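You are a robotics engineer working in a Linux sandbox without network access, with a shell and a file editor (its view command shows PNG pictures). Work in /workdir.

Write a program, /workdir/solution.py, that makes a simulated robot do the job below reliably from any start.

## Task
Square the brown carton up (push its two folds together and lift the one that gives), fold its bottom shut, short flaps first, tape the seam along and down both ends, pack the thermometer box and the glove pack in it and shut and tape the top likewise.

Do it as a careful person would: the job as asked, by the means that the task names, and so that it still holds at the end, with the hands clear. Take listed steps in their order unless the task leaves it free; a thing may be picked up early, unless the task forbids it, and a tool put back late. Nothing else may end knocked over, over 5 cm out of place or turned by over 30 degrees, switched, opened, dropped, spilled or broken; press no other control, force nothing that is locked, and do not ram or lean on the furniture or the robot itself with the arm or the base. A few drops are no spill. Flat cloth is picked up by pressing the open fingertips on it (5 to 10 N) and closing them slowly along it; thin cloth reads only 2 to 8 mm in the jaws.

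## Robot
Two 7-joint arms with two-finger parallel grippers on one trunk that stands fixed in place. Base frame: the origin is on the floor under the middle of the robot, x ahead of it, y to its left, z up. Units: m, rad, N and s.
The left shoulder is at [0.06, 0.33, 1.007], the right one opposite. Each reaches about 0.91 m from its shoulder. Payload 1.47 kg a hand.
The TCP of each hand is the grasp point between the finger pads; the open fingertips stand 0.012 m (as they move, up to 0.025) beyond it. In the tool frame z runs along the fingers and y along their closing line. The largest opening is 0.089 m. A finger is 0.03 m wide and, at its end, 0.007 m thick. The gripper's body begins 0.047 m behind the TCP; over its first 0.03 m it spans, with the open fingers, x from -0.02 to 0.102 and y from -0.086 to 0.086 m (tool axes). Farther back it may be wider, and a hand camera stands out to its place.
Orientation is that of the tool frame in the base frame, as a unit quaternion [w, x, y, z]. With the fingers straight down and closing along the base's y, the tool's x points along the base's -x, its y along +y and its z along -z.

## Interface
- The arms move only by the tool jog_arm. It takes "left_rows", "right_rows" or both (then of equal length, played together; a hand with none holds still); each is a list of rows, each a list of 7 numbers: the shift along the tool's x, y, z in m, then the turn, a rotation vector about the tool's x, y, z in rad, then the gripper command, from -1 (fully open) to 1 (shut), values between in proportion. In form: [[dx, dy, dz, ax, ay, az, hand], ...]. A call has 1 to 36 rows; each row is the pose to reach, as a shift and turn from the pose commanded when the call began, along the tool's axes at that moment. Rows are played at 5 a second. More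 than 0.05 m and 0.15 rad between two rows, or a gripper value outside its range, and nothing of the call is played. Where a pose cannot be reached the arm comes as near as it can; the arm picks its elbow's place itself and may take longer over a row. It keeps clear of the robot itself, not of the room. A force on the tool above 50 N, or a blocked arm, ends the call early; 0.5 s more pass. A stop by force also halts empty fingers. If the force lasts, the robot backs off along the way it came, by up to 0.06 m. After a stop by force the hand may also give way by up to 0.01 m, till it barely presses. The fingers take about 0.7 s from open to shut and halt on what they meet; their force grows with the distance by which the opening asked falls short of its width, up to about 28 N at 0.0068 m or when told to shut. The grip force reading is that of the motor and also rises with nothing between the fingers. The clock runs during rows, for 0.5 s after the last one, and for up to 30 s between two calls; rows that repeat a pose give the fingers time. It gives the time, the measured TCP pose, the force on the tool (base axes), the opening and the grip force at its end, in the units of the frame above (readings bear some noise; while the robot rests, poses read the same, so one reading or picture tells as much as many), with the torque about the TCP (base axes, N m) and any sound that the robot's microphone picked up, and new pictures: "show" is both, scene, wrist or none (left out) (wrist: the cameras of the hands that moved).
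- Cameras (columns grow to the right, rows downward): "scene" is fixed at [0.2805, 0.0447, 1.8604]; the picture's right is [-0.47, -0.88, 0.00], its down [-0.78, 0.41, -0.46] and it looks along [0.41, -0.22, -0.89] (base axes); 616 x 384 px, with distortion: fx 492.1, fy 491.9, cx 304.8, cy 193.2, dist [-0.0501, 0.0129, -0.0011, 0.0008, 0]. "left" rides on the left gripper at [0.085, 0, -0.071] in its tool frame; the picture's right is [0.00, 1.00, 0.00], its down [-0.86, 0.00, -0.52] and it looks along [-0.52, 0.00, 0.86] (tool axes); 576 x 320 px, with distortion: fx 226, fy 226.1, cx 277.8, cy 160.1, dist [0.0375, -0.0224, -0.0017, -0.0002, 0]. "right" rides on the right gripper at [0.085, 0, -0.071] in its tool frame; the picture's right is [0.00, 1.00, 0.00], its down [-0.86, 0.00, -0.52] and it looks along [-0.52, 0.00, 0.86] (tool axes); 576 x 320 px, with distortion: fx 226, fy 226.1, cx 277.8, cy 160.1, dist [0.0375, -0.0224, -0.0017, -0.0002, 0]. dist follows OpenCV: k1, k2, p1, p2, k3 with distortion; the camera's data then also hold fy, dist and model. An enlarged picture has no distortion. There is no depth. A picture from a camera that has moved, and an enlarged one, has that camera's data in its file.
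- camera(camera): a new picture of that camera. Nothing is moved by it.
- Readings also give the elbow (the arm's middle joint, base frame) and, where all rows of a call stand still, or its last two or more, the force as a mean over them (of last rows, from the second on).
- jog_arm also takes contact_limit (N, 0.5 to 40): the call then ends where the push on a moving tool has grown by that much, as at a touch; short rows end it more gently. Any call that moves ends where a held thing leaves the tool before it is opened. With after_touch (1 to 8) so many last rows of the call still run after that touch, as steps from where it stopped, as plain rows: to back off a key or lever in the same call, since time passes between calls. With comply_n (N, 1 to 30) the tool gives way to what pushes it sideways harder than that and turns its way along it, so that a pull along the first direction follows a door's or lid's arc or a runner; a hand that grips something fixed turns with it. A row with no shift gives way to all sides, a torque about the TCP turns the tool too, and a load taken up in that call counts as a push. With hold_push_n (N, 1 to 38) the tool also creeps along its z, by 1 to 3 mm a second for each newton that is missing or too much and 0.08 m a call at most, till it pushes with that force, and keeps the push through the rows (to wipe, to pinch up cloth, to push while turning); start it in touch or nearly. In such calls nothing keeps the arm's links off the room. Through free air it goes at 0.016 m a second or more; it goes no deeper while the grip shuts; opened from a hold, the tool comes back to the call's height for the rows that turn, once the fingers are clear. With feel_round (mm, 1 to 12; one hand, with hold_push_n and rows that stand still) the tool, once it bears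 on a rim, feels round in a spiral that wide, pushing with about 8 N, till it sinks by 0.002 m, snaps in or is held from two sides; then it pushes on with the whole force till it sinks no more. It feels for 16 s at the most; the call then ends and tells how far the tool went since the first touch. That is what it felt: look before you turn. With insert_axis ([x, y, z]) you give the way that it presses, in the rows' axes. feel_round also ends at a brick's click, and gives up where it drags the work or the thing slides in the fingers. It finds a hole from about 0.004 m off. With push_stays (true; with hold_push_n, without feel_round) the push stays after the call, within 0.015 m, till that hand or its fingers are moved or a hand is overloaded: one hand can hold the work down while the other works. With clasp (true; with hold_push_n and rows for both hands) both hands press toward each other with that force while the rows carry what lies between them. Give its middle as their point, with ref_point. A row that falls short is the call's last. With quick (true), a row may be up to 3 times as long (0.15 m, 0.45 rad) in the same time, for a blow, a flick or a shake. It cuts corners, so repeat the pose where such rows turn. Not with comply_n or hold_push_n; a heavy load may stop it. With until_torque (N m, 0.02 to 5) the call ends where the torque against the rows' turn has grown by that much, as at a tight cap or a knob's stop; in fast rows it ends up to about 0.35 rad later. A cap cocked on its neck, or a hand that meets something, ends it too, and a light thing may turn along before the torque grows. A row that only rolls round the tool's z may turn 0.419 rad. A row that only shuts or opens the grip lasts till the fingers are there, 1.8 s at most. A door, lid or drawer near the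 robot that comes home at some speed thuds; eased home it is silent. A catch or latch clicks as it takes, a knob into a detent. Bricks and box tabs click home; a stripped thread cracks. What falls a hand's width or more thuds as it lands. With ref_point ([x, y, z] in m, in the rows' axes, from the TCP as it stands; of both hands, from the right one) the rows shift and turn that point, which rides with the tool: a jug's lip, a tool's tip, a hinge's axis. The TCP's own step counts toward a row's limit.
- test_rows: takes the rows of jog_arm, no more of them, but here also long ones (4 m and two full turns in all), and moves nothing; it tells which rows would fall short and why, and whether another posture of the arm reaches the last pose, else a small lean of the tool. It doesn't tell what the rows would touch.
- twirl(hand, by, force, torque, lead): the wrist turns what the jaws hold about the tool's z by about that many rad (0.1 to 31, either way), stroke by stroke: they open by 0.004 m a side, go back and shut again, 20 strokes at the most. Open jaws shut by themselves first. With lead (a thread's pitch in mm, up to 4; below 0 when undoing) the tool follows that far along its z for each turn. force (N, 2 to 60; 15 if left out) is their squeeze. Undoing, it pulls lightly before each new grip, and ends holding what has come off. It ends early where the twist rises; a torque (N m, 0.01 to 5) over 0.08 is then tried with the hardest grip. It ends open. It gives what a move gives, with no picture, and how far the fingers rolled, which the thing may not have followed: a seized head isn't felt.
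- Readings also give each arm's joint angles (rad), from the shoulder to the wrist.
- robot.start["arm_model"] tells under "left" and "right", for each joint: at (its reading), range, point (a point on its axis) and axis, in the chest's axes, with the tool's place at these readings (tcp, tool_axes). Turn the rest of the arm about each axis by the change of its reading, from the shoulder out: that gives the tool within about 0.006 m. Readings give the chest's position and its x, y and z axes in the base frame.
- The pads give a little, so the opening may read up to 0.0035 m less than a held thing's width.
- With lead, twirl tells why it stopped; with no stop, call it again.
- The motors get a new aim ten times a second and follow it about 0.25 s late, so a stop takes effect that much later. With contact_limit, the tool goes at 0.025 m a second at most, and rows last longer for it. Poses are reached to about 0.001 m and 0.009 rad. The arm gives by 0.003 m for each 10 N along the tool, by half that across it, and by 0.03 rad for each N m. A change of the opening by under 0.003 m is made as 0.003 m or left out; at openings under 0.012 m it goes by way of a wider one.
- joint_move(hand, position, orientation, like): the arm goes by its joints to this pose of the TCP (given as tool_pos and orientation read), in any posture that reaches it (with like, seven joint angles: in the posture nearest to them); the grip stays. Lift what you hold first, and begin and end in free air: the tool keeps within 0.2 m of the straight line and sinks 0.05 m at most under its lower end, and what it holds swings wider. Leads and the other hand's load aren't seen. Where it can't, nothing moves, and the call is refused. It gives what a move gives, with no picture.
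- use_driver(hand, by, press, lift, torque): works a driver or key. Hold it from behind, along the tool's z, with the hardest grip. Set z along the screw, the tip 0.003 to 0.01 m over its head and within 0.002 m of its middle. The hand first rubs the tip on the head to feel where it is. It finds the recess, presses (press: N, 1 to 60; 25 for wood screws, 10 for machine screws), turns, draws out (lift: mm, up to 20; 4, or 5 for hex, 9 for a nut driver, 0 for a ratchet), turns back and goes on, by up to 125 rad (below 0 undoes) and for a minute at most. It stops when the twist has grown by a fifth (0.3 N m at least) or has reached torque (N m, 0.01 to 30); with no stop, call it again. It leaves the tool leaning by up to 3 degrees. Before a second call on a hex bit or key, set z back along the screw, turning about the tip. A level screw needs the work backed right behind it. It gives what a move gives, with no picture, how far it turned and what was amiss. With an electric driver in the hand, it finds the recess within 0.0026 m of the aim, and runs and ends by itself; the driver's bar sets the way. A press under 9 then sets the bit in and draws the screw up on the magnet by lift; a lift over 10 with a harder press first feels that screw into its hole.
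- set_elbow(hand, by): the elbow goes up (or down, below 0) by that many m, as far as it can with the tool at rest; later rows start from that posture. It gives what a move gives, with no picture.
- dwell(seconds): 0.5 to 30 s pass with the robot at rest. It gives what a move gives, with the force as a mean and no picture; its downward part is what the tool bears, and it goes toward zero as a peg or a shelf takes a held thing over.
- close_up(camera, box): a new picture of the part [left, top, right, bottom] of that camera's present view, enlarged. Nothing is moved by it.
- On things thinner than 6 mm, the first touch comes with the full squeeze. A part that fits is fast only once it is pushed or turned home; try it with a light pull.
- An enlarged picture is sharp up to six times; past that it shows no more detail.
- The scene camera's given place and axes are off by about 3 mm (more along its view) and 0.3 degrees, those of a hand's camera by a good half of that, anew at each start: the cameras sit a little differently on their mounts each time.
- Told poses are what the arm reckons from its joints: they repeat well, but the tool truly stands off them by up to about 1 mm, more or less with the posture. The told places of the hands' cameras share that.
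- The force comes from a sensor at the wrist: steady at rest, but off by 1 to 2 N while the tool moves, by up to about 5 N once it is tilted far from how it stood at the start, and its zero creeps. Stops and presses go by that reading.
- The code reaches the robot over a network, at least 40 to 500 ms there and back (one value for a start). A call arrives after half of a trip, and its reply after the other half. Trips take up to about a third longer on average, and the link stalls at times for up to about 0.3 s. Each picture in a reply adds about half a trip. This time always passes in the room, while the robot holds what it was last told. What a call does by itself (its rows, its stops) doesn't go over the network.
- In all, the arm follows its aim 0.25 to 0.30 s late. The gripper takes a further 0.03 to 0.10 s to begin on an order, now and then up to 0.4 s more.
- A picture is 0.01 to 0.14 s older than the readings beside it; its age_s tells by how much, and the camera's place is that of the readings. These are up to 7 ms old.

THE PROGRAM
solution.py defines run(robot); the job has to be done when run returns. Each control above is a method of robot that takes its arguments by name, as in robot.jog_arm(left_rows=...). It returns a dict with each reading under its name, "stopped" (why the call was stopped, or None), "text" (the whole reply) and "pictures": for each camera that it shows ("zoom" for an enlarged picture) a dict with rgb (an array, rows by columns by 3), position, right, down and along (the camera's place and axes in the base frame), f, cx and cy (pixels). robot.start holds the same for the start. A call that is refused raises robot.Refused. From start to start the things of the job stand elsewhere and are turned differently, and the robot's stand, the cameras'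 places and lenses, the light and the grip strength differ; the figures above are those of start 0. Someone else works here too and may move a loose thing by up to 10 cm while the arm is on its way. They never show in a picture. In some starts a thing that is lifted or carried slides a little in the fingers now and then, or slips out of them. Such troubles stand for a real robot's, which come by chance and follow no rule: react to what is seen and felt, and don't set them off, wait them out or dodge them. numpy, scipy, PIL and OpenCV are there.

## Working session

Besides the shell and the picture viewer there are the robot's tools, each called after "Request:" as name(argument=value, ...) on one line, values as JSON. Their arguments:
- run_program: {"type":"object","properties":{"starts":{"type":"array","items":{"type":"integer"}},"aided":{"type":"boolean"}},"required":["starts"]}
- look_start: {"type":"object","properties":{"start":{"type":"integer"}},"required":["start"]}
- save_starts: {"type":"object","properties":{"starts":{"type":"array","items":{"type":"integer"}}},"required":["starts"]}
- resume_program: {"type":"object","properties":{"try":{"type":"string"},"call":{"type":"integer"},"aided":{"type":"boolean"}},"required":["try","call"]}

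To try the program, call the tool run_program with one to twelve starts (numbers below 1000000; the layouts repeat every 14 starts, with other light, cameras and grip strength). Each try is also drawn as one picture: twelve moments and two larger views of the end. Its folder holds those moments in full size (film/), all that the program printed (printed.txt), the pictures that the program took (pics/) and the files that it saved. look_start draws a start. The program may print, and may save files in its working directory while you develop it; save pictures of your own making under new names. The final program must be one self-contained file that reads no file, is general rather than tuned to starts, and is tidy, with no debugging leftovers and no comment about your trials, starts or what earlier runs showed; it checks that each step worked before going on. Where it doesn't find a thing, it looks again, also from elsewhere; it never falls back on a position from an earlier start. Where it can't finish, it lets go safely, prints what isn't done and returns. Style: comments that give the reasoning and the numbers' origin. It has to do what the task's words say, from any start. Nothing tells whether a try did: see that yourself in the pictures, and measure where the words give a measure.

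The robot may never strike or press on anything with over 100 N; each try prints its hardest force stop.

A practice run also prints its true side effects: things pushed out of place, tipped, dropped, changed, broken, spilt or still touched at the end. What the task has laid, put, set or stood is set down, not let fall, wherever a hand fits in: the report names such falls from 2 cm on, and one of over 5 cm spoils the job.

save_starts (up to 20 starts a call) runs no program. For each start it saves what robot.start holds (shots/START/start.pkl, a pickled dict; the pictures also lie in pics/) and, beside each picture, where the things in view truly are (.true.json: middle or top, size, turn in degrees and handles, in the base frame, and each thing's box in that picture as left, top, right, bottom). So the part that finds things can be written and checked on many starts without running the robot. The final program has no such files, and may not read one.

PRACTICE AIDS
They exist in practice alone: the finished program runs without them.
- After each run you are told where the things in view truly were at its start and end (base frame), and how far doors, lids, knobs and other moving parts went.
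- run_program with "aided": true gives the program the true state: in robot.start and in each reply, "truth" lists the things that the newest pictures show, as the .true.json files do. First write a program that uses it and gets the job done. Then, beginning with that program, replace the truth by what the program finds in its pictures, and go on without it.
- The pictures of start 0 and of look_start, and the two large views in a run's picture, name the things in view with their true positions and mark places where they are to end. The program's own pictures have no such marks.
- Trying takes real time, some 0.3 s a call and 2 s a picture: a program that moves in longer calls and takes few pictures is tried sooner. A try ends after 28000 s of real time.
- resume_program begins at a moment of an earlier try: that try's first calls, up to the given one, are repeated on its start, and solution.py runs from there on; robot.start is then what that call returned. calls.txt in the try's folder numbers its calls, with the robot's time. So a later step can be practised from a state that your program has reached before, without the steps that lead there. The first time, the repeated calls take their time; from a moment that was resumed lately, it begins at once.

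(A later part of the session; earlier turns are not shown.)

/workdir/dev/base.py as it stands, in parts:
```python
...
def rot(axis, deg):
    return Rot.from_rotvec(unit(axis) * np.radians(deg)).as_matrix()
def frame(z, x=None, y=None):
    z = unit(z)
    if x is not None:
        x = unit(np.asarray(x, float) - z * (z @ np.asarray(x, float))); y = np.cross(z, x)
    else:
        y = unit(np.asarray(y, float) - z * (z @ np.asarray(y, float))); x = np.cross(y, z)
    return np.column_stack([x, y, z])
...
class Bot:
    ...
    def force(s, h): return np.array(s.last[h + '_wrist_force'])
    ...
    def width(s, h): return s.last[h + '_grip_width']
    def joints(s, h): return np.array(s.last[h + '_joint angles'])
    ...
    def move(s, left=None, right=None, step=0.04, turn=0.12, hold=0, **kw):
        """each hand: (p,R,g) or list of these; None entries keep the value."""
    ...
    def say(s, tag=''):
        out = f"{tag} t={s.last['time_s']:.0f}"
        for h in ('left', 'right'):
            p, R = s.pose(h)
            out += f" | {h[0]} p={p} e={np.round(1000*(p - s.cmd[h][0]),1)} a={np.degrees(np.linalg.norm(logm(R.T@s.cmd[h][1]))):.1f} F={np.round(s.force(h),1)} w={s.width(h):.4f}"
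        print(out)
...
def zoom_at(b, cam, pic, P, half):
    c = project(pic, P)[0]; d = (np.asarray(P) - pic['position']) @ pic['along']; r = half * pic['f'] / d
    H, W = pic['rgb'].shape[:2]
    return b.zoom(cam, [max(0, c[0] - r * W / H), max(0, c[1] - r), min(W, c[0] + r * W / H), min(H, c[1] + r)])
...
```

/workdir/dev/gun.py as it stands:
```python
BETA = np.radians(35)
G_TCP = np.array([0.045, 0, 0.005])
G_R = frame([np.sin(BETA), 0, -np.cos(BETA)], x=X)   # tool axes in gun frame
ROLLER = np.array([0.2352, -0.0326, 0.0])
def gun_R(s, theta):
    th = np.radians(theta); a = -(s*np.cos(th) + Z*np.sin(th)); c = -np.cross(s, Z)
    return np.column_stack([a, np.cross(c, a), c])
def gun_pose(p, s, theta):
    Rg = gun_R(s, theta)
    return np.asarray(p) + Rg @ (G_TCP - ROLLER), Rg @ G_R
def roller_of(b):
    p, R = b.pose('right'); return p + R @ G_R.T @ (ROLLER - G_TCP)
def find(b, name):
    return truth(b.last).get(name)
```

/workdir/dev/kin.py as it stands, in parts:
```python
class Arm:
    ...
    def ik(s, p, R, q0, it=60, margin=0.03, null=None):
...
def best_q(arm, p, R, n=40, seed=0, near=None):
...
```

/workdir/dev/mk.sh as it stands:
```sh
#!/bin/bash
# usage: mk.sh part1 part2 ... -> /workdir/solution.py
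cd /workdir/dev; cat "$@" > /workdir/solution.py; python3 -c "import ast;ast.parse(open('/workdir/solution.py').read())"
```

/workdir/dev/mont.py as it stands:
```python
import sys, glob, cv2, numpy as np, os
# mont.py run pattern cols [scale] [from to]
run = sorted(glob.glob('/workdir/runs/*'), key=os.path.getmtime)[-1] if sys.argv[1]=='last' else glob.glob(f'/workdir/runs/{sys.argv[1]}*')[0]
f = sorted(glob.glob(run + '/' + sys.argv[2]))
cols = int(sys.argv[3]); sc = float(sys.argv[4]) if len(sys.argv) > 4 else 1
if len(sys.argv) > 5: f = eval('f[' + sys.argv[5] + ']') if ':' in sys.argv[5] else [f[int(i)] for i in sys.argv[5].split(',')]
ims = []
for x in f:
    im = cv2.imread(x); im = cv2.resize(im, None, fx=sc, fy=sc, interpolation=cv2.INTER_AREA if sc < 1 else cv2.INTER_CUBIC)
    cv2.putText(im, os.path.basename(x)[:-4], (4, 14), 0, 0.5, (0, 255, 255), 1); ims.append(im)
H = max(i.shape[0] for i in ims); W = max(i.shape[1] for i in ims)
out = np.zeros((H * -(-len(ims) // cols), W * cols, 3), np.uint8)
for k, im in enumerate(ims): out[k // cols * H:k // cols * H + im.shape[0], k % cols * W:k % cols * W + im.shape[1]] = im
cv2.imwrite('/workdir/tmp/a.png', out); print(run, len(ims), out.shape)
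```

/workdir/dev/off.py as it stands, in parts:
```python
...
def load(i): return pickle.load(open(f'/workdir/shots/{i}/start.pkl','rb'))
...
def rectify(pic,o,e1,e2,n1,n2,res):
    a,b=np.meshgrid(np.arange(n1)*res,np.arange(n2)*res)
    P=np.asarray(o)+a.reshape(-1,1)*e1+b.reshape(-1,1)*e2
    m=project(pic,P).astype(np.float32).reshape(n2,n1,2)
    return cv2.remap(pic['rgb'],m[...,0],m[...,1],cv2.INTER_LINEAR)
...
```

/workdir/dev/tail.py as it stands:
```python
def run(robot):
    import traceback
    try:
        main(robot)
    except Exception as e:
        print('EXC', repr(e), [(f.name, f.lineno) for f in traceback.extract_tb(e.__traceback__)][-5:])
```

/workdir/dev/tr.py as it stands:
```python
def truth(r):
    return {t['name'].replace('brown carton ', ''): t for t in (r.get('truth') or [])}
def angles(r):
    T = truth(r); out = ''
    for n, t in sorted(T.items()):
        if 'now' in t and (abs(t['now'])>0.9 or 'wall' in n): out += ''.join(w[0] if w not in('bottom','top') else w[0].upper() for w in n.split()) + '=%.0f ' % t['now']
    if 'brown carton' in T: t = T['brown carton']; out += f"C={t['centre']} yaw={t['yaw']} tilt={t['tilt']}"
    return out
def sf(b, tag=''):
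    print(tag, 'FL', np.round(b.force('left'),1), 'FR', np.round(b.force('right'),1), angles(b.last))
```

View /workdir/tmp/a.png

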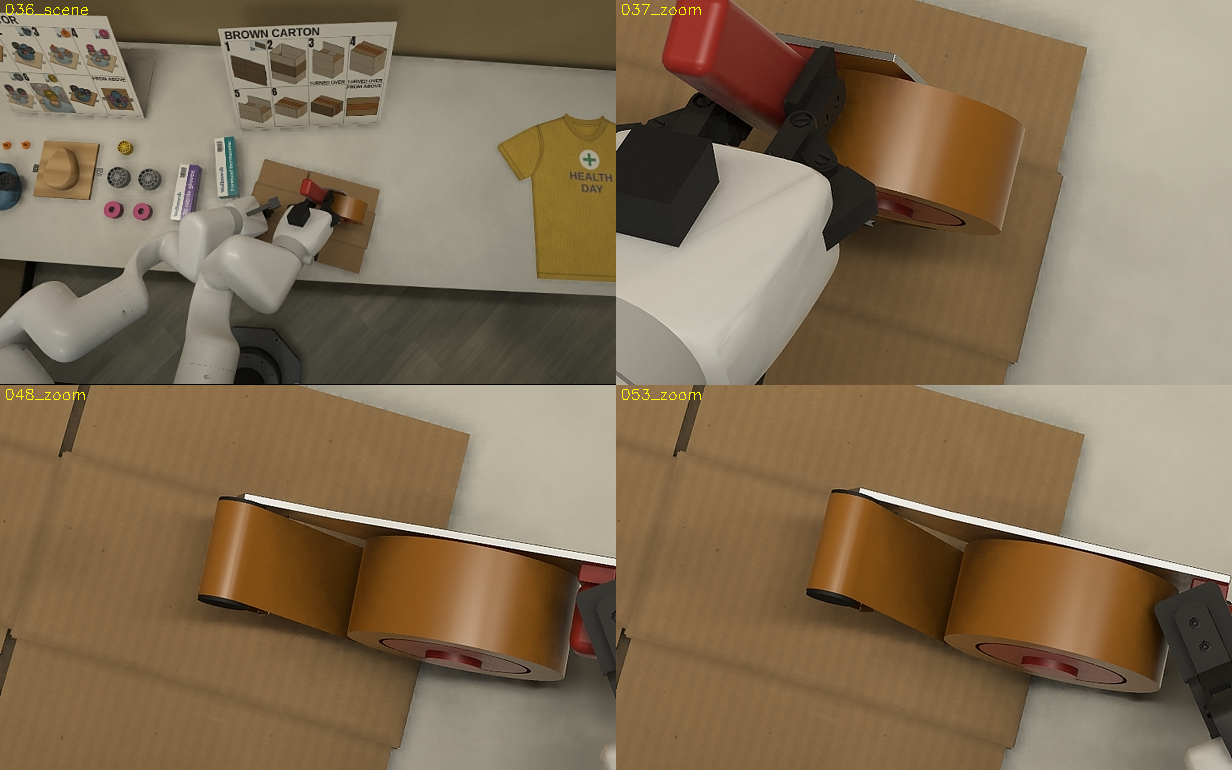

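```bash
cd /workdir/dev; cat > e6.py <<'E'
def main(robot):
    b = Bot(robot); b.grip={'left':1,'right':1}
    s=-X; P=np.array([0.73,-0.28,0.733+0.012])
    RL=frame([0.3,-1,-0.55],x=Z); pL=np.array([0.64,-0.17,0.77])
    b.move(left=(b.cmd['left'][0]+0.05*Z,)); b.move(left=(pL+0.03*Z,RL))
    b.move(left=(pL-0.04*Z,), contact_limit=4, step=0.002); b.move(left=(b.cmd['left'][0]-0.008*Z,)); b.say()
    b.move(right=gun_pose(P+0.02*Z, s, 50), hold=3); F0=b.force('right'); print(b.joints('right'), F0)
    def rep(tag,r):
        d=roller_of(b)-P; F=b.force('right')-F0
        extra=[k for k in r if not k.startswith(('left','right','chest','time','stopped','text','truth','pictures'))]
        print(tag, 'pos %.1f %.1f'%(1000*d@s,1000*d[2]), 'F %.1f %.1f'%(F@s,F[2]), 'w %.4f'%b.width('right'), {k:r[k] for k in extra} if extra else '')
    pic=b.pic('left')
    for dz in (0.01,0.007,0.004,0.001,-0.003):
        r=b.move(right=gun_pose(P+dz*Z, s, 50), hold=2, step=0.005); rep(dz,r)
    zoom_at(b,'left',pic,P,0.04)
    for ds in (0.01,0.02,0.05,0.1):
        r=b.move(right=gun_pose(P+dz*Z+ds*s, s, 50), hold=2, step=0.005); rep(ds,r)
    b.pic('left')
    for dz in (0.01,0.03):
        r=b.move(right=gun_pose(P+dz*Z+ds*s, s, 50), hold=2, step=0.005); rep(dz,r)
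    b.pic('left'); pic=b.pic('scene'); zoom_at(b,'scene',pic,P+0.05*s,0.1)
E
./mk.sh base.py kin.py tr.py gun.py e6.py tail.py
```

```text
(no output)
```

Request:
resume_program(try="014_start8", call=14)

```text
start 8: the program ran to its end; ended at 56 s after 22 calls; force stops 0; side effects: pc carton back is still touched; pc gun is still touched; picture: runs/016_start8/film.png
truly, at the start (base frame, m): brown carton middle [0.686, -0.155, 0.722], turned -102.0 degrees; thermometer box middle [0.79, 0.02, 0.74], turned 9.0 degrees; brown carton inside top [0.642, -0.146, 0.793], turned -102.0 degrees; glove pack middle [0.709, 0.128, 0.739], turned -3.0 degrees; brown carton back bottom flap middle [0.572, -0.274, 0.731], turned to 0.0 degrees (shut 90.0, open 0.0); brown carton back wall middle [0.657, -0.292, 0.731], turned to 178.0 degrees (shut 90.0, open 0.0); brown carton back top flap middle [0.741, -0.31, 0.731], turned to 0.0 degrees (shut 90.0, open 0.0); brown carton front bottom flap middle [0.601, -0.137, 0.722], turned to 0.0 degrees (shut 90.0, open 0.0); pleated filter middle [0.65, 0.25, 0.731], turned 180.0 degrees; brown carton left bottom flap middle [0.612, -0.104, 0.728], turned to 0.0 degrees (shut 90.0, open 0.0); brown carton left wall middle [0.693, -0.121, 0.728], turned to 2.0 degrees (shut 90.0, open 0.0); pleated filter middle [0.65, 0.335, 0.731], turned 180.0 degrees; red tape gun middle [0.736, -0.562, 0.749], turned -5.0 degrees; filter cover middle [0.745, 0.243, 0.732], turned 180.0 degrees; brown carton front top flap middle [0.77, -0.173, 0.722], turned to 0.0 degrees (shut 90.0, open 0.0); brown carton left top flap middle [0.774, -0.138, 0.728], turned to 0.0 degrees (shut 90.0, open 0.0)
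truly, at the end (base frame, m): thermometer box middle [0.79, 0.02, 0.74], turned 9.0 degrees; brown carton inside top [0.644, -0.147, 0.793], turned -102.0 degrees; glove pack middle [0.709, 0.128, 0.739], turned -3.0 degrees; brown carton front bottom flap middle [0.603, -0.138, 0.722], turned to 0.1 degrees (shut 90.0, open 0.0); brown carton left bottom flap middle [0.614, -0.105, 0.728], turned to 0.0 degrees (shut 90.0, open 0.0); red tape gun middle [0.577, -0.279, 0.916], turned 0.0 degrees; brown carton left wall middle [0.695, -0.122, 0.728], turned to 2.0 degrees (shut 90.0, open 0.0); brown carton back bottom flap middle [0.574, -0.275, 0.73], turned to 0.0 degrees (shut 90.0, open 0.0); brown carton back wall middle [0.658, -0.293, 0.73], turned to 178.0 degrees (shut 90.0, open 0.0); brown carton front top flap middle [0.772, -0.175, 0.722], turned to 0.0 degrees (shut 90.0, open 0.0); brown carton left top flap middle [0.775, -0.139, 0.728], turned to 0.0 degrees (shut 90.0, open 0.0); brown carton back top flap middle [0.742, -0.311, 0.73], turned to 0.5 degrees (shut 90.0, open 0.0); carton leaflet middle [1.029, -0.197, 0.853], turned -84.0 degrees; pleated filter middle [0.65, 0.25, 0.731], turned 180.0 degrees; filter cover middle [0.745, 0.243, 0.732], turned 180.0 degrees
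truly, parts that move: brown carton back bottom flap turns from 90 (shut) to 0 (open) degrees: 0 at the start, 0 to 0 on the way, 0 at the end; brown carton back wall turns from 90 (shut) to 0 (open) degrees: 178 at the start, 178 to 178 on the way, 178 at the end; brown carton back top flap turns from 90 (shut) to 0 (open) degrees: 0 at the start, 0 to 0.5 on the way, 0.5 at the end; brown carton front bottom flap turns from 90 (shut) to 0 (open) degrees: 0 at the start, 0 to 0.1 on the way, 0.1 at the end; brown carton left bottom flap turns from 90 (shut) to 0 (open) degrees: 0 at the start, 0 to 0 on the way, 0 at the end; brown carton left wall turns from 90 (shut) to 0 (open) degrees: 2 at the start, 2 to 2 on the way, 2 at the end; brown carton front top flap turns from 90 (shut) to 0 (open) degrees: 0 at the start, 0 to 0 on the way, 0 at the end; brown carton left top flap turns from 90 (shut) to 0 (open) degrees: 0 at the start, 0 to 0 on the way, 0 at the end
STOP stopped in row 22 (left hand): the force on the tool changed by as muc
 t=34 | l p=[ 0.6395 -0.1707  0.7564] e=[ 0.5 -0.4  7.5] a=0.7 F=[-1.7  2.  12.9] w=0.0000 | r p=[ 0.7058 -0.3052  0.9756] e=[-0.1  0.   0. ] a=0.0 F=[-0.4 -0.1 -4.2] w=0.0220
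[-0.367  0.354  0.126  1.988  1.306  1.11   0.112] [-0.1  0.  -4.4]
0.01 pos 1.4 8.9 F 0.0 0.3 w 0.0220 
0.007 pos 0.2 6.4 F 0.1 0.4 w 0.0220 
0.004 pos 1.2 3.1 F 0.0 0.3 w 0.0220 
0.001 pos 1.1 0.5 F 0.2 0.4 w 0.0220 
-0.003 pos -2.4 -0.4 F 0.1 4.3 w 0.0220 
0.01 pos 7.6 -0.3 F 0.2 5.0 w 0.0220 
0.02 pos 17.0 -0.6 F -0.3 5.1 w 0.0220 
0.05 pos 47.9 -0.2 F -0.1 4.1 w 0.0220 
0.1 pos 98.1 -0.3 F 0.4 4.7 w 0.0220 
0.01 pos 100.8 9.9 F 0.1 0.4 w 0.0220 
0.03 pos 100.7 30.2 F 0.1 0.1 w 0.0220
```

```bash
cd /workdir/dev; python3 mont.py last 'pics/*.png' 3 1 -6:
```

```text
/workdir/runs/016_start8 6 (770, 1848, 3)
```

View /workdir/tmp/a.png

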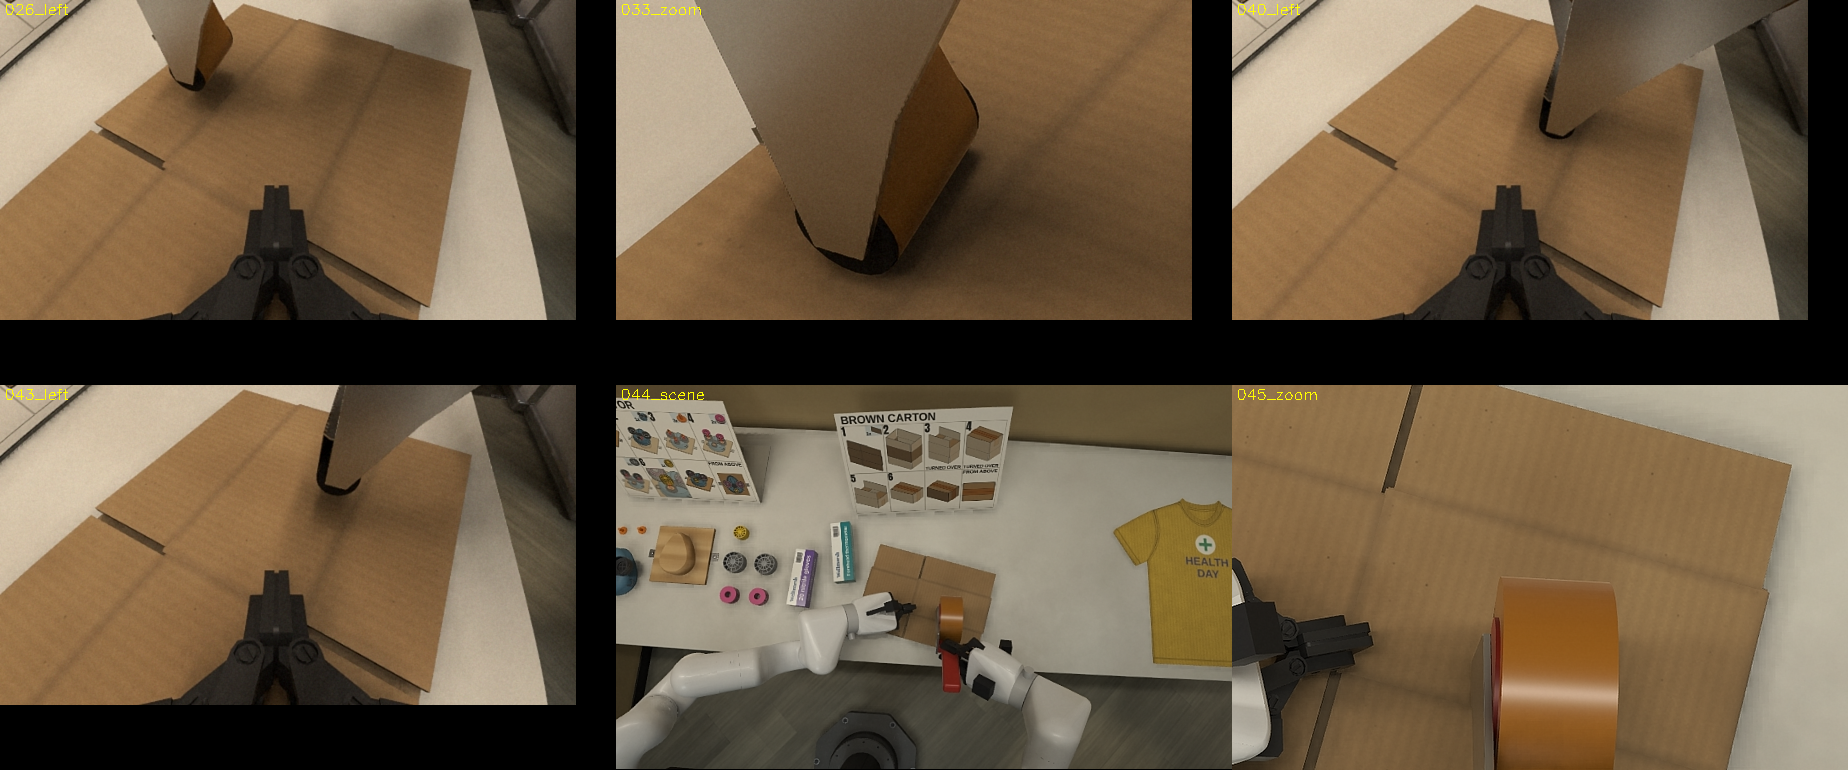

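```bash
cd /workdir
cd dev; cat > /tmp/x.py <<'E'
exec(open('/workdir/dev/off.py').read()); exec(open('/workdir/dev/gun.py').read())
# table edge
for i in (0,6,8,12):
    pic=load(i)['pictures']['scene']; im=rectify(pic,[0.6,0.2,0.72],-Y,-X,800,200,0.001).astype(float).mean(2)
    e=[0.6-0.001*np.argmin(np.diff(cv2.GaussianBlur(im[:,k:k+20].mean(1),(1,5),0).ravel())) for k in (20,100,200,700)]; print(i,np.round(e,3))
def track(h,poses):
    q=best_q(A[h],*poses[0],n=15)
    if q is None: return None
    Q=[q]
    for p,R in poses[1:]:
        q,ok=A[h].ik(p,R,q)
        if not ok: return None
        Q.append(q)
    return np.array(Q)
for beta in (0,20,35):
  BETA=np.radians(beta); G_R = frame([np.sin(BETA), 0, -np.cos(BETA)], x=X)
  for psi in (135,150,165,180):
    s=rot(Z,psi)@X; W=np.array([0.61,-0.14,0])
    out=''
    for top in (0.825,0.895):
      for th0 in (95,125):
        key=[(-0.12,-0.05,th0),(-0.12,0.012,th0),(0.12,0.012,30),(0.12,-0.05,20),(0.12,-0.05,70)]
        poses=[gun_pose(W+s*k[0]+Z*(top+k[1]),s,k[2]) for a,c in zip(key,key[1:]) for k in np.linspace(a,c,6)]
        Q=track('right',poses)
        out+=' | none' if Q is None else ' | q4min %.2f |q6|min %.2f q7 %.1f..%.1f'%(Q[:,3].min(),np.abs(Q[:,5]).min(),Q[:,6].min(),Q[:,6].max())
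    print(beta,psi,out)
E
python3 /tmp/x.py
```

```text
0 [0.488 0.486 0.486 0.485]
6 [0.558 0.489 0.489 0.491]
8 [0.488 0.488 0.489 0.536]
12 [0.492 0.492 0.497 0.581]
0 135  | q4min 1.93 |q6|min 0.64 q7 -2.1..0.8 | q4min 1.58 |q6|min 0.64 q7 -2.1..1.4 | none | none
0 150  | q4min 1.62 |q6|min 1.20 q7 -1.3..1.0 | q4min 1.11 |q6|min 1.20 q7 -1.3..1.6 | q4min 1.60 |q6|min 1.02 q7 -1.0..1.1 | q4min 1.15 |q6|min 1.04 q7 -0.9..1.7
0 165  | q4min 1.23 |q6|min 1.34 q7 -1.2..1.1 | none | q4min 1.21 |q6|min 1.35 q7 -0.8..1.3 | none
0 180  | q4min 0.37 |q6|min 1.46 q7 -1.0..1.5 | none | none | none
20 135  | q4min 1.84 |q6|min 0.19 q7 -0.3..1.2 | q4min 1.39 |q6|min 0.19 q7 -0.2..1.7 | q4min 1.78 |q6|min 0.22 q7 -0.3..1.4 | q4min 1.35 |q6|min 0.22 q7 -0.3..1.9
20 150  | none | none | none | none
20 165  | q4min 1.15 |q6|min 1.02 q7 -1.1..1.4 | none | q4min 1.03 |q6|min 0.74 q7 -0.8..1.5 | none
20 180  | none | none | none | none
35 135  | q4min 1.75 |q6|min 0.03 q7 -0.4..1.6 | q4min 1.12 |q6|min 0.02 q7 -0.1..2.0 | q4min 1.66 |q6|min 0.15 q7 1.4..2.2 | q4min 1.02 |q6|min 0.09 q7 1.3..2.4
35 150  | q4min 1.43 |q6|min 0.24 q7 -0.4..1.6 | none | q4min 1.31 |q6|min 0.10 q7 -0.0..1.7 | none
35 165  | none | none | none | none
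35 180  | none | none | none | none
```

```bash
cd /workdir; ls; ls dev runs
```

```text
dev
pics
runs
shots
solution.py
start0
tmp
dev:
base.py
e1.py
e2.py
e3.py
e4.py
e5.py
e6.py
gun.py
kin.py
mk.sh
mont.py
off.py
pr.sh
tail.py
tr.py

runs:
002_start0
003_start8
004_start8
005_start8
006_start8
007_start0
008_start6
009_start10
010_start6
011_start6
012_start6
013_start6
014_start8
015_start8
016_start8
```

```bash
cd /workdir/dev; cat base.py; echo ------; cat kin.py; echo ------; cat tr.py; echo -----; cat gun.py; echo -----; cat tail.py; echo -----; cat mk.sh
```

```text
import numpy as np, cv2
from scipy.spatial.transform import Rotation as Rot
np.set_printoptions(precision=4, suppress=True, linewidth=160)
X, Y, Z = np.eye(3)
def unit(v):
    v = np.asarray(v, float); return v / np.linalg.norm(v)
def rot(axis, deg):
    return Rot.from_rotvec(unit(axis) * np.radians(deg)).as_matrix()
def frame(z, x=None, y=None):
    z = unit(z)
    if x is not None:
        x = unit(np.asarray(x, float) - z * (z @ np.asarray(x, float))); y = np.cross(z, x)
    else:
        y = unit(np.asarray(y, float) - z * (z @ np.asarray(y, float))); x = np.cross(y, z)
    return np.column_stack([x, y, z])
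def q2m(q): return Rot.from_quat([q[1], q[2], q[3], q[0]]).as_matrix()
def m2q(R):
    q = Rot.from_matrix(R).as_quat(); return [q[3], q[0], q[1], q[2]]
def logm(R): return Rot.from_matrix(R).as_rotvec()
def expm(v): return Rot.from_rotvec(v).as_matrix()
DOWN = frame(-Z, x=-X)
def grip_for(width): return float(np.clip(1 - 2 * width / 0.0887, -1, 1))
class Bot:
    def __init__(s, robot):
        s.r = robot; s.last = robot.start
        s.cmd = {h: s.pose(h) for h in ('left', 'right')}
        s.grip = {h: (1.0 if s.last[h + '_grasp_force'] > 5 else grip_for(s.last[h + '_grip_width'])) for h in ('left', 'right')}
    def pose(s, h): return np.array(s.last[h + '_tool_pos']), q2m(s.last[h + '_orientation'])
    def force(s, h): return np.array(s.last[h + '_wrist_force'])
    def torque(s, h): return np.array(s.last[h + '_torque'])
    def width(s, h): return s.last[h + '_grip_width']
    def joints(s, h): return np.array(s.last[h + '_joint angles'])
    def take(s, r):
        s.last = {**s.last, **r}; return r
    def play(s, paths, **kw):
        """paths: hand -> list of (p, R, grip), one per row."""
        n = max(len(v) for v in paths.values())
        paths = {h: list(v) + [v[-1]] * (n - len(v)) for h, v in paths.items()}
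        for i in range(0, n, 36):
            args = {}
            for h, v in paths.items():
                p0, R0 = s.cmd[h]
                args[h + '_rows'] = [[*map(float, R0.T @ (p - p0)), *map(float, logm(R0.T @ R)), float(g)] for p, R, g in v[i:i + 36]]
            r = s.take(s.r.jog_arm(**args, **kw))
            for h, v in paths.items():
                p, R, g = v[i:i + 36][-1]
                s.grip[h] = g
                s.cmd[h] = s.pose(h) if r['stopped'] else (p, R)
            if r['stopped']:
                print('STOP', r['stopped'][:70]); return r
        return r
    def move(s, left=None, right=None, step=0.04, turn=0.12, hold=0, **kw):
        """each hand: (p,R,g) or list of these; None entries keep the value."""
        goals = {h: (v if isinstance(v, list) else [v]) for h, v in (('left', left), ('right', right)) if v is not None}
        m = max(len(v) for v in goals.values())
        cur = {h: (*s.cmd[h], s.grip[h]) for h in goals}; paths = {h: [] for h in goals}
        for k in range(m):
            nxt = {}
            for h, v in goals.items():
                w = tuple(v[min(k, len(v) - 1)]) + (None,) * 3
                nxt[h] = tuple(c if x is None else (np.asarray(x, float) if j < 2 else x) for j, (x, c) in enumerate(zip(w[:3], cur[h])))
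            n = max(1, *[int(np.ceil(max(np.linalg.norm(nxt[h][0] - cur[h][0]) / step, np.linalg.norm(logm(cur[h][1].T @ nxt[h][1])) / turn) - 1e-6)) for h in goals])
            for h in goals:
                (p0, R0, g0), (p1, R1, g1) = cur[h], nxt[h]; w = logm(R0.T @ R1)
                paths[h] += [(p0 + (p1 - p0) * i / n, R0 @ expm(w * i / n), g1) for i in range(1, n + 1)]
            cur = nxt
        for h in goals: paths[h] += [paths[h][-1]] * hold
        return s.play(paths, **kw)
    def jmove(s, h, p, R, like=None):
        kw = {} if like is None else {'like': [float(x) for x in like]}
        r = s.take(s.r.joint_move(hand=h, position=[float(x) for x in p], orientation=[float(x) for x in m2q(R)], **kw))
        s.cmd[h] = s.pose(h) if r['stopped'] else (np.array(p, float), R)
        if r['stopped']: print('STOP', r['stopped'][:70])
        return r
    def pic(s, cam):
        r = s.r.camera(camera=cam); s.truth = r.get('truth'); return r['pictures'][cam]
    def zoom(s, cam, box): return s.r.close_up(camera=cam, box=[int(x) for x in box])['pictures']['zoom']
    def say(s, tag=''):
        out = f"{tag} t={s.last['time_s']:.0f}"
        for h in ('left', 'right'):
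            p, R = s.pose(h)
            out += f" | {h[0]} p={p} e={np.round(1000*(p - s.cmd[h][0]),1)} a={np.degrees(np.linalg.norm(logm(R.T@s.cmd[h][1]))):.1f} F={np.round(s.force(h),1)} w={s.width(h):.4f}"
        print(out)
def project(pic, P):
    d = np.atleast_2d(P) - pic['position']; z = d @ pic['along']
    x, y = d @ pic['right'] / z, d @ pic['down'] / z
    k1, k2, p1, p2, k3 = pic.get('dist', np.zeros(5)); r2 = x * x + y * y
    k = 1 + k1 * r2 + k2 * r2 ** 2 + k3 * r2 ** 3
    xd = x * k + 2 * p1 * x * y + p2 * (r2 + 2 * x * x); yd = y * k + p1 * (r2 + 2 * y * y) + 2 * p2 * x * y
    return np.column_stack([pic['f'] * xd + pic['cx'], pic.get('fy', pic['f']) * yd + pic['cy']])
def zoom_at(b, cam, pic, P, half):
    c = project(pic, P)[0]; d = (np.asarray(P) - pic['position']) @ pic['along']; r = half * pic['f'] / d
    H, W = pic['rgb'].shape[:2]
    return b.zoom(cam, [max(0, c[0] - r * W / H), max(0, c[1] - r), min(W, c[0] + r * W / H), min(H, c[1] + r)])
CAM_P = np.array([0.085, 0, -0.071]); CAM_A = unit([-0.517, 0, 0.856]); CAM_D = unit([-0.856, 0, -0.517])
def look_pose(target, along, dist, up):
    """tool pose whose camera looks along `along` at target, picture's up toward `up`"""
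    a = unit(along); d = unit(-np.asarray(up, float) + a * (a @ np.asarray(up, float))); r = np.cross(d, a)
    R = np.column_stack([r, d, a]) @ np.column_stack([Y, CAM_D, CAM_A]).T
    return np.asarray(target) - a * dist - R @ CAM_P, R
------
class Arm:
    def __init__(s, start, h):
        m = start['arm_model'][h]
        s.c = np.array(start['chest position']); s.C = np.array(start['chest axes']).T
        s.at = np.array(m['at']); s.lim = np.array(m['range']); s.pt = np.array(m['point']); s.ax = np.array([unit(a) for a in m['axis']])
        s.tcp = np.array(m['tcp']); u, _, vt = np.linalg.svd(np.array(m['tool_axes']).T); s.R0 = u @ vt
        s.K = np.array([[[0, -a[2], a[1]], [a[2], 0, -a[0]], [-a[1], a[0], 0]] for a in s.ax]); s.K2 = s.K @ s.K
    def fk(s, q):
        d = np.asarray(q) - s.at
        Rs = np.eye(3) + np.sin(d)[:, None, None] * s.K + (1 - np.cos(d))[:, None, None] * s.K2
        R, t = s.C, s.c; pts = np.empty((7, 3)); axs = np.empty((7, 3))
        for i in range(7):
            pts[i] = R @ s.pt[i] + t; axs[i] = R @ s.ax[i]
            R = R @ Rs[i]; t = pts[i] - R @ s.pt[i]
        return R @ s.tcp + t, R @ s.R0, pts, axs
    def ik(s, p, R, q0, it=60, margin=0.03, null=None):
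        q = np.array(q0, float); lo, hi = s.lim[:, 0] + margin, s.lim[:, 1] - margin
        for k in range(it):
            pc, Rc, pts, axs = s.fk(q)
            e = np.r_[p - pc, 0.25 * cv2.Rodrigues(R @ Rc.T)[0].ravel()]
            if e @ e < 1e-8: return q, True
            J = np.vstack([np.cross(axs, pc - pts).T, 0.25 * axs.T])
            for _ in range(2):
                dq = J.T @ np.linalg.solve(J @ J.T + 1e-4 * np.eye(6), e)
                stuck = ((q <= lo) & (dq < 0)) | ((q >= hi) & (dq > 0))
                if not stuck.any(): break
                J[:, stuck] = 0
            q = np.clip(q + dq * min(1, 0.4 / (np.abs(dq).max() + 1e-9)), lo, hi)
        return q, False
NATURAL = np.array([0, 0.3, 0, 1.3, 0, 1.0, 0])
def best_q(arm, p, R, n=40, seed=0, near=None):
    rng = np.random.default_rng(seed); best = None
    for k in range(n):
        q0 = NATURAL + rng.normal(0, 1, 7) * [.5, .3, .5, .4, 1.0, .6, 1.5]
        q, ok = arm.ik(np.array(p, float), R, np.clip(q0, arm.lim[:, 0], arm.lim[:, 1]), margin=0.1)
        if ok:
            c = np.sum(((q - (NATURAL if near is None else near)) * [1, 1, 1, .5, .7, .5, .4]) ** 2)
            if best is None or c < best[0]: best = (c, q)
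    return None if best is None else best[1]
def goq(b, arm, h, q1, depth=0):
    p, R, _, _ = arm.fk(q1)
    try:
        return b.jmove(h, p, R, q1)
    except b.r.Refused as e:
        print('refused', h, p, e)
        if depth >= 2: raise
        goq(b, arm, h, (b.joints(h) + q1) / 2, depth + 1)
        return goq(b, arm, h, q1, depth + 1)
------
def truth(r):
    return {t['name'].replace('brown carton ', ''): t for t in (r.get('truth') or [])}
def angles(r):
    T = truth(r); out = ''
    for n, t in sorted(T.items()):
        if 'now' in t and (abs(t['now'])>0.9 or 'wall' in n): out += ''.join(w[0] if w not in('bottom','top') else w[0].upper() for w in n.split()) + '=%.0f ' % t['now']
    if 'brown carton' in T: t = T['brown carton']; out += f"C={t['centre']} yaw={t['yaw']} tilt={t['tilt']}"
    return out
def sf(b, tag=''):
    print(tag, 'FL', np.round(b.force('left'),1), 'FR', np.round(b.force('right'),1), angles(b.last))
-----
BETA = np.radians(35)
G_TCP = np.array([0.045, 0, 0.005])
G_R = frame([np.sin(BETA), 0, -np.cos(BETA)], x=X)   # tool axes in gun frame
ROLLER = np.array([0.2352, -0.0326, 0.0])
def gun_R(s, theta):
    th = np.radians(theta); a = -(s*np.cos(th) + Z*np.sin(th)); c = -np.cross(s, Z)
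    return np.column_stack([a, np.cross(c, a), c])
def gun_pose(p, s, theta):
    Rg = gun_R(s, theta)
    return np.asarray(p) + Rg @ (G_TCP - ROLLER), Rg @ G_R
def roller_of(b):
    p, R = b.pose('right'); return p + R @ G_R.T @ (ROLLER - G_TCP)
def find(b, name):
    return truth(b.last).get(name)
-----
def run(robot):
    import traceback
    try:
        main(robot)
    except Exception as e:
        print('EXC', repr(e), [(f.name, f.lineno) for f in traceback.extract_tb(e.__traceback__)][-5:])
-----
#!/bin/bash
# usage: mk.sh part1 part2 ... -> /workdir/solution.py
cd /workdir/dev; cat "$@" > /workdir/solution.py; python3 -c "import ast;ast.parse(open('/workdir/solution.py').read())"
```

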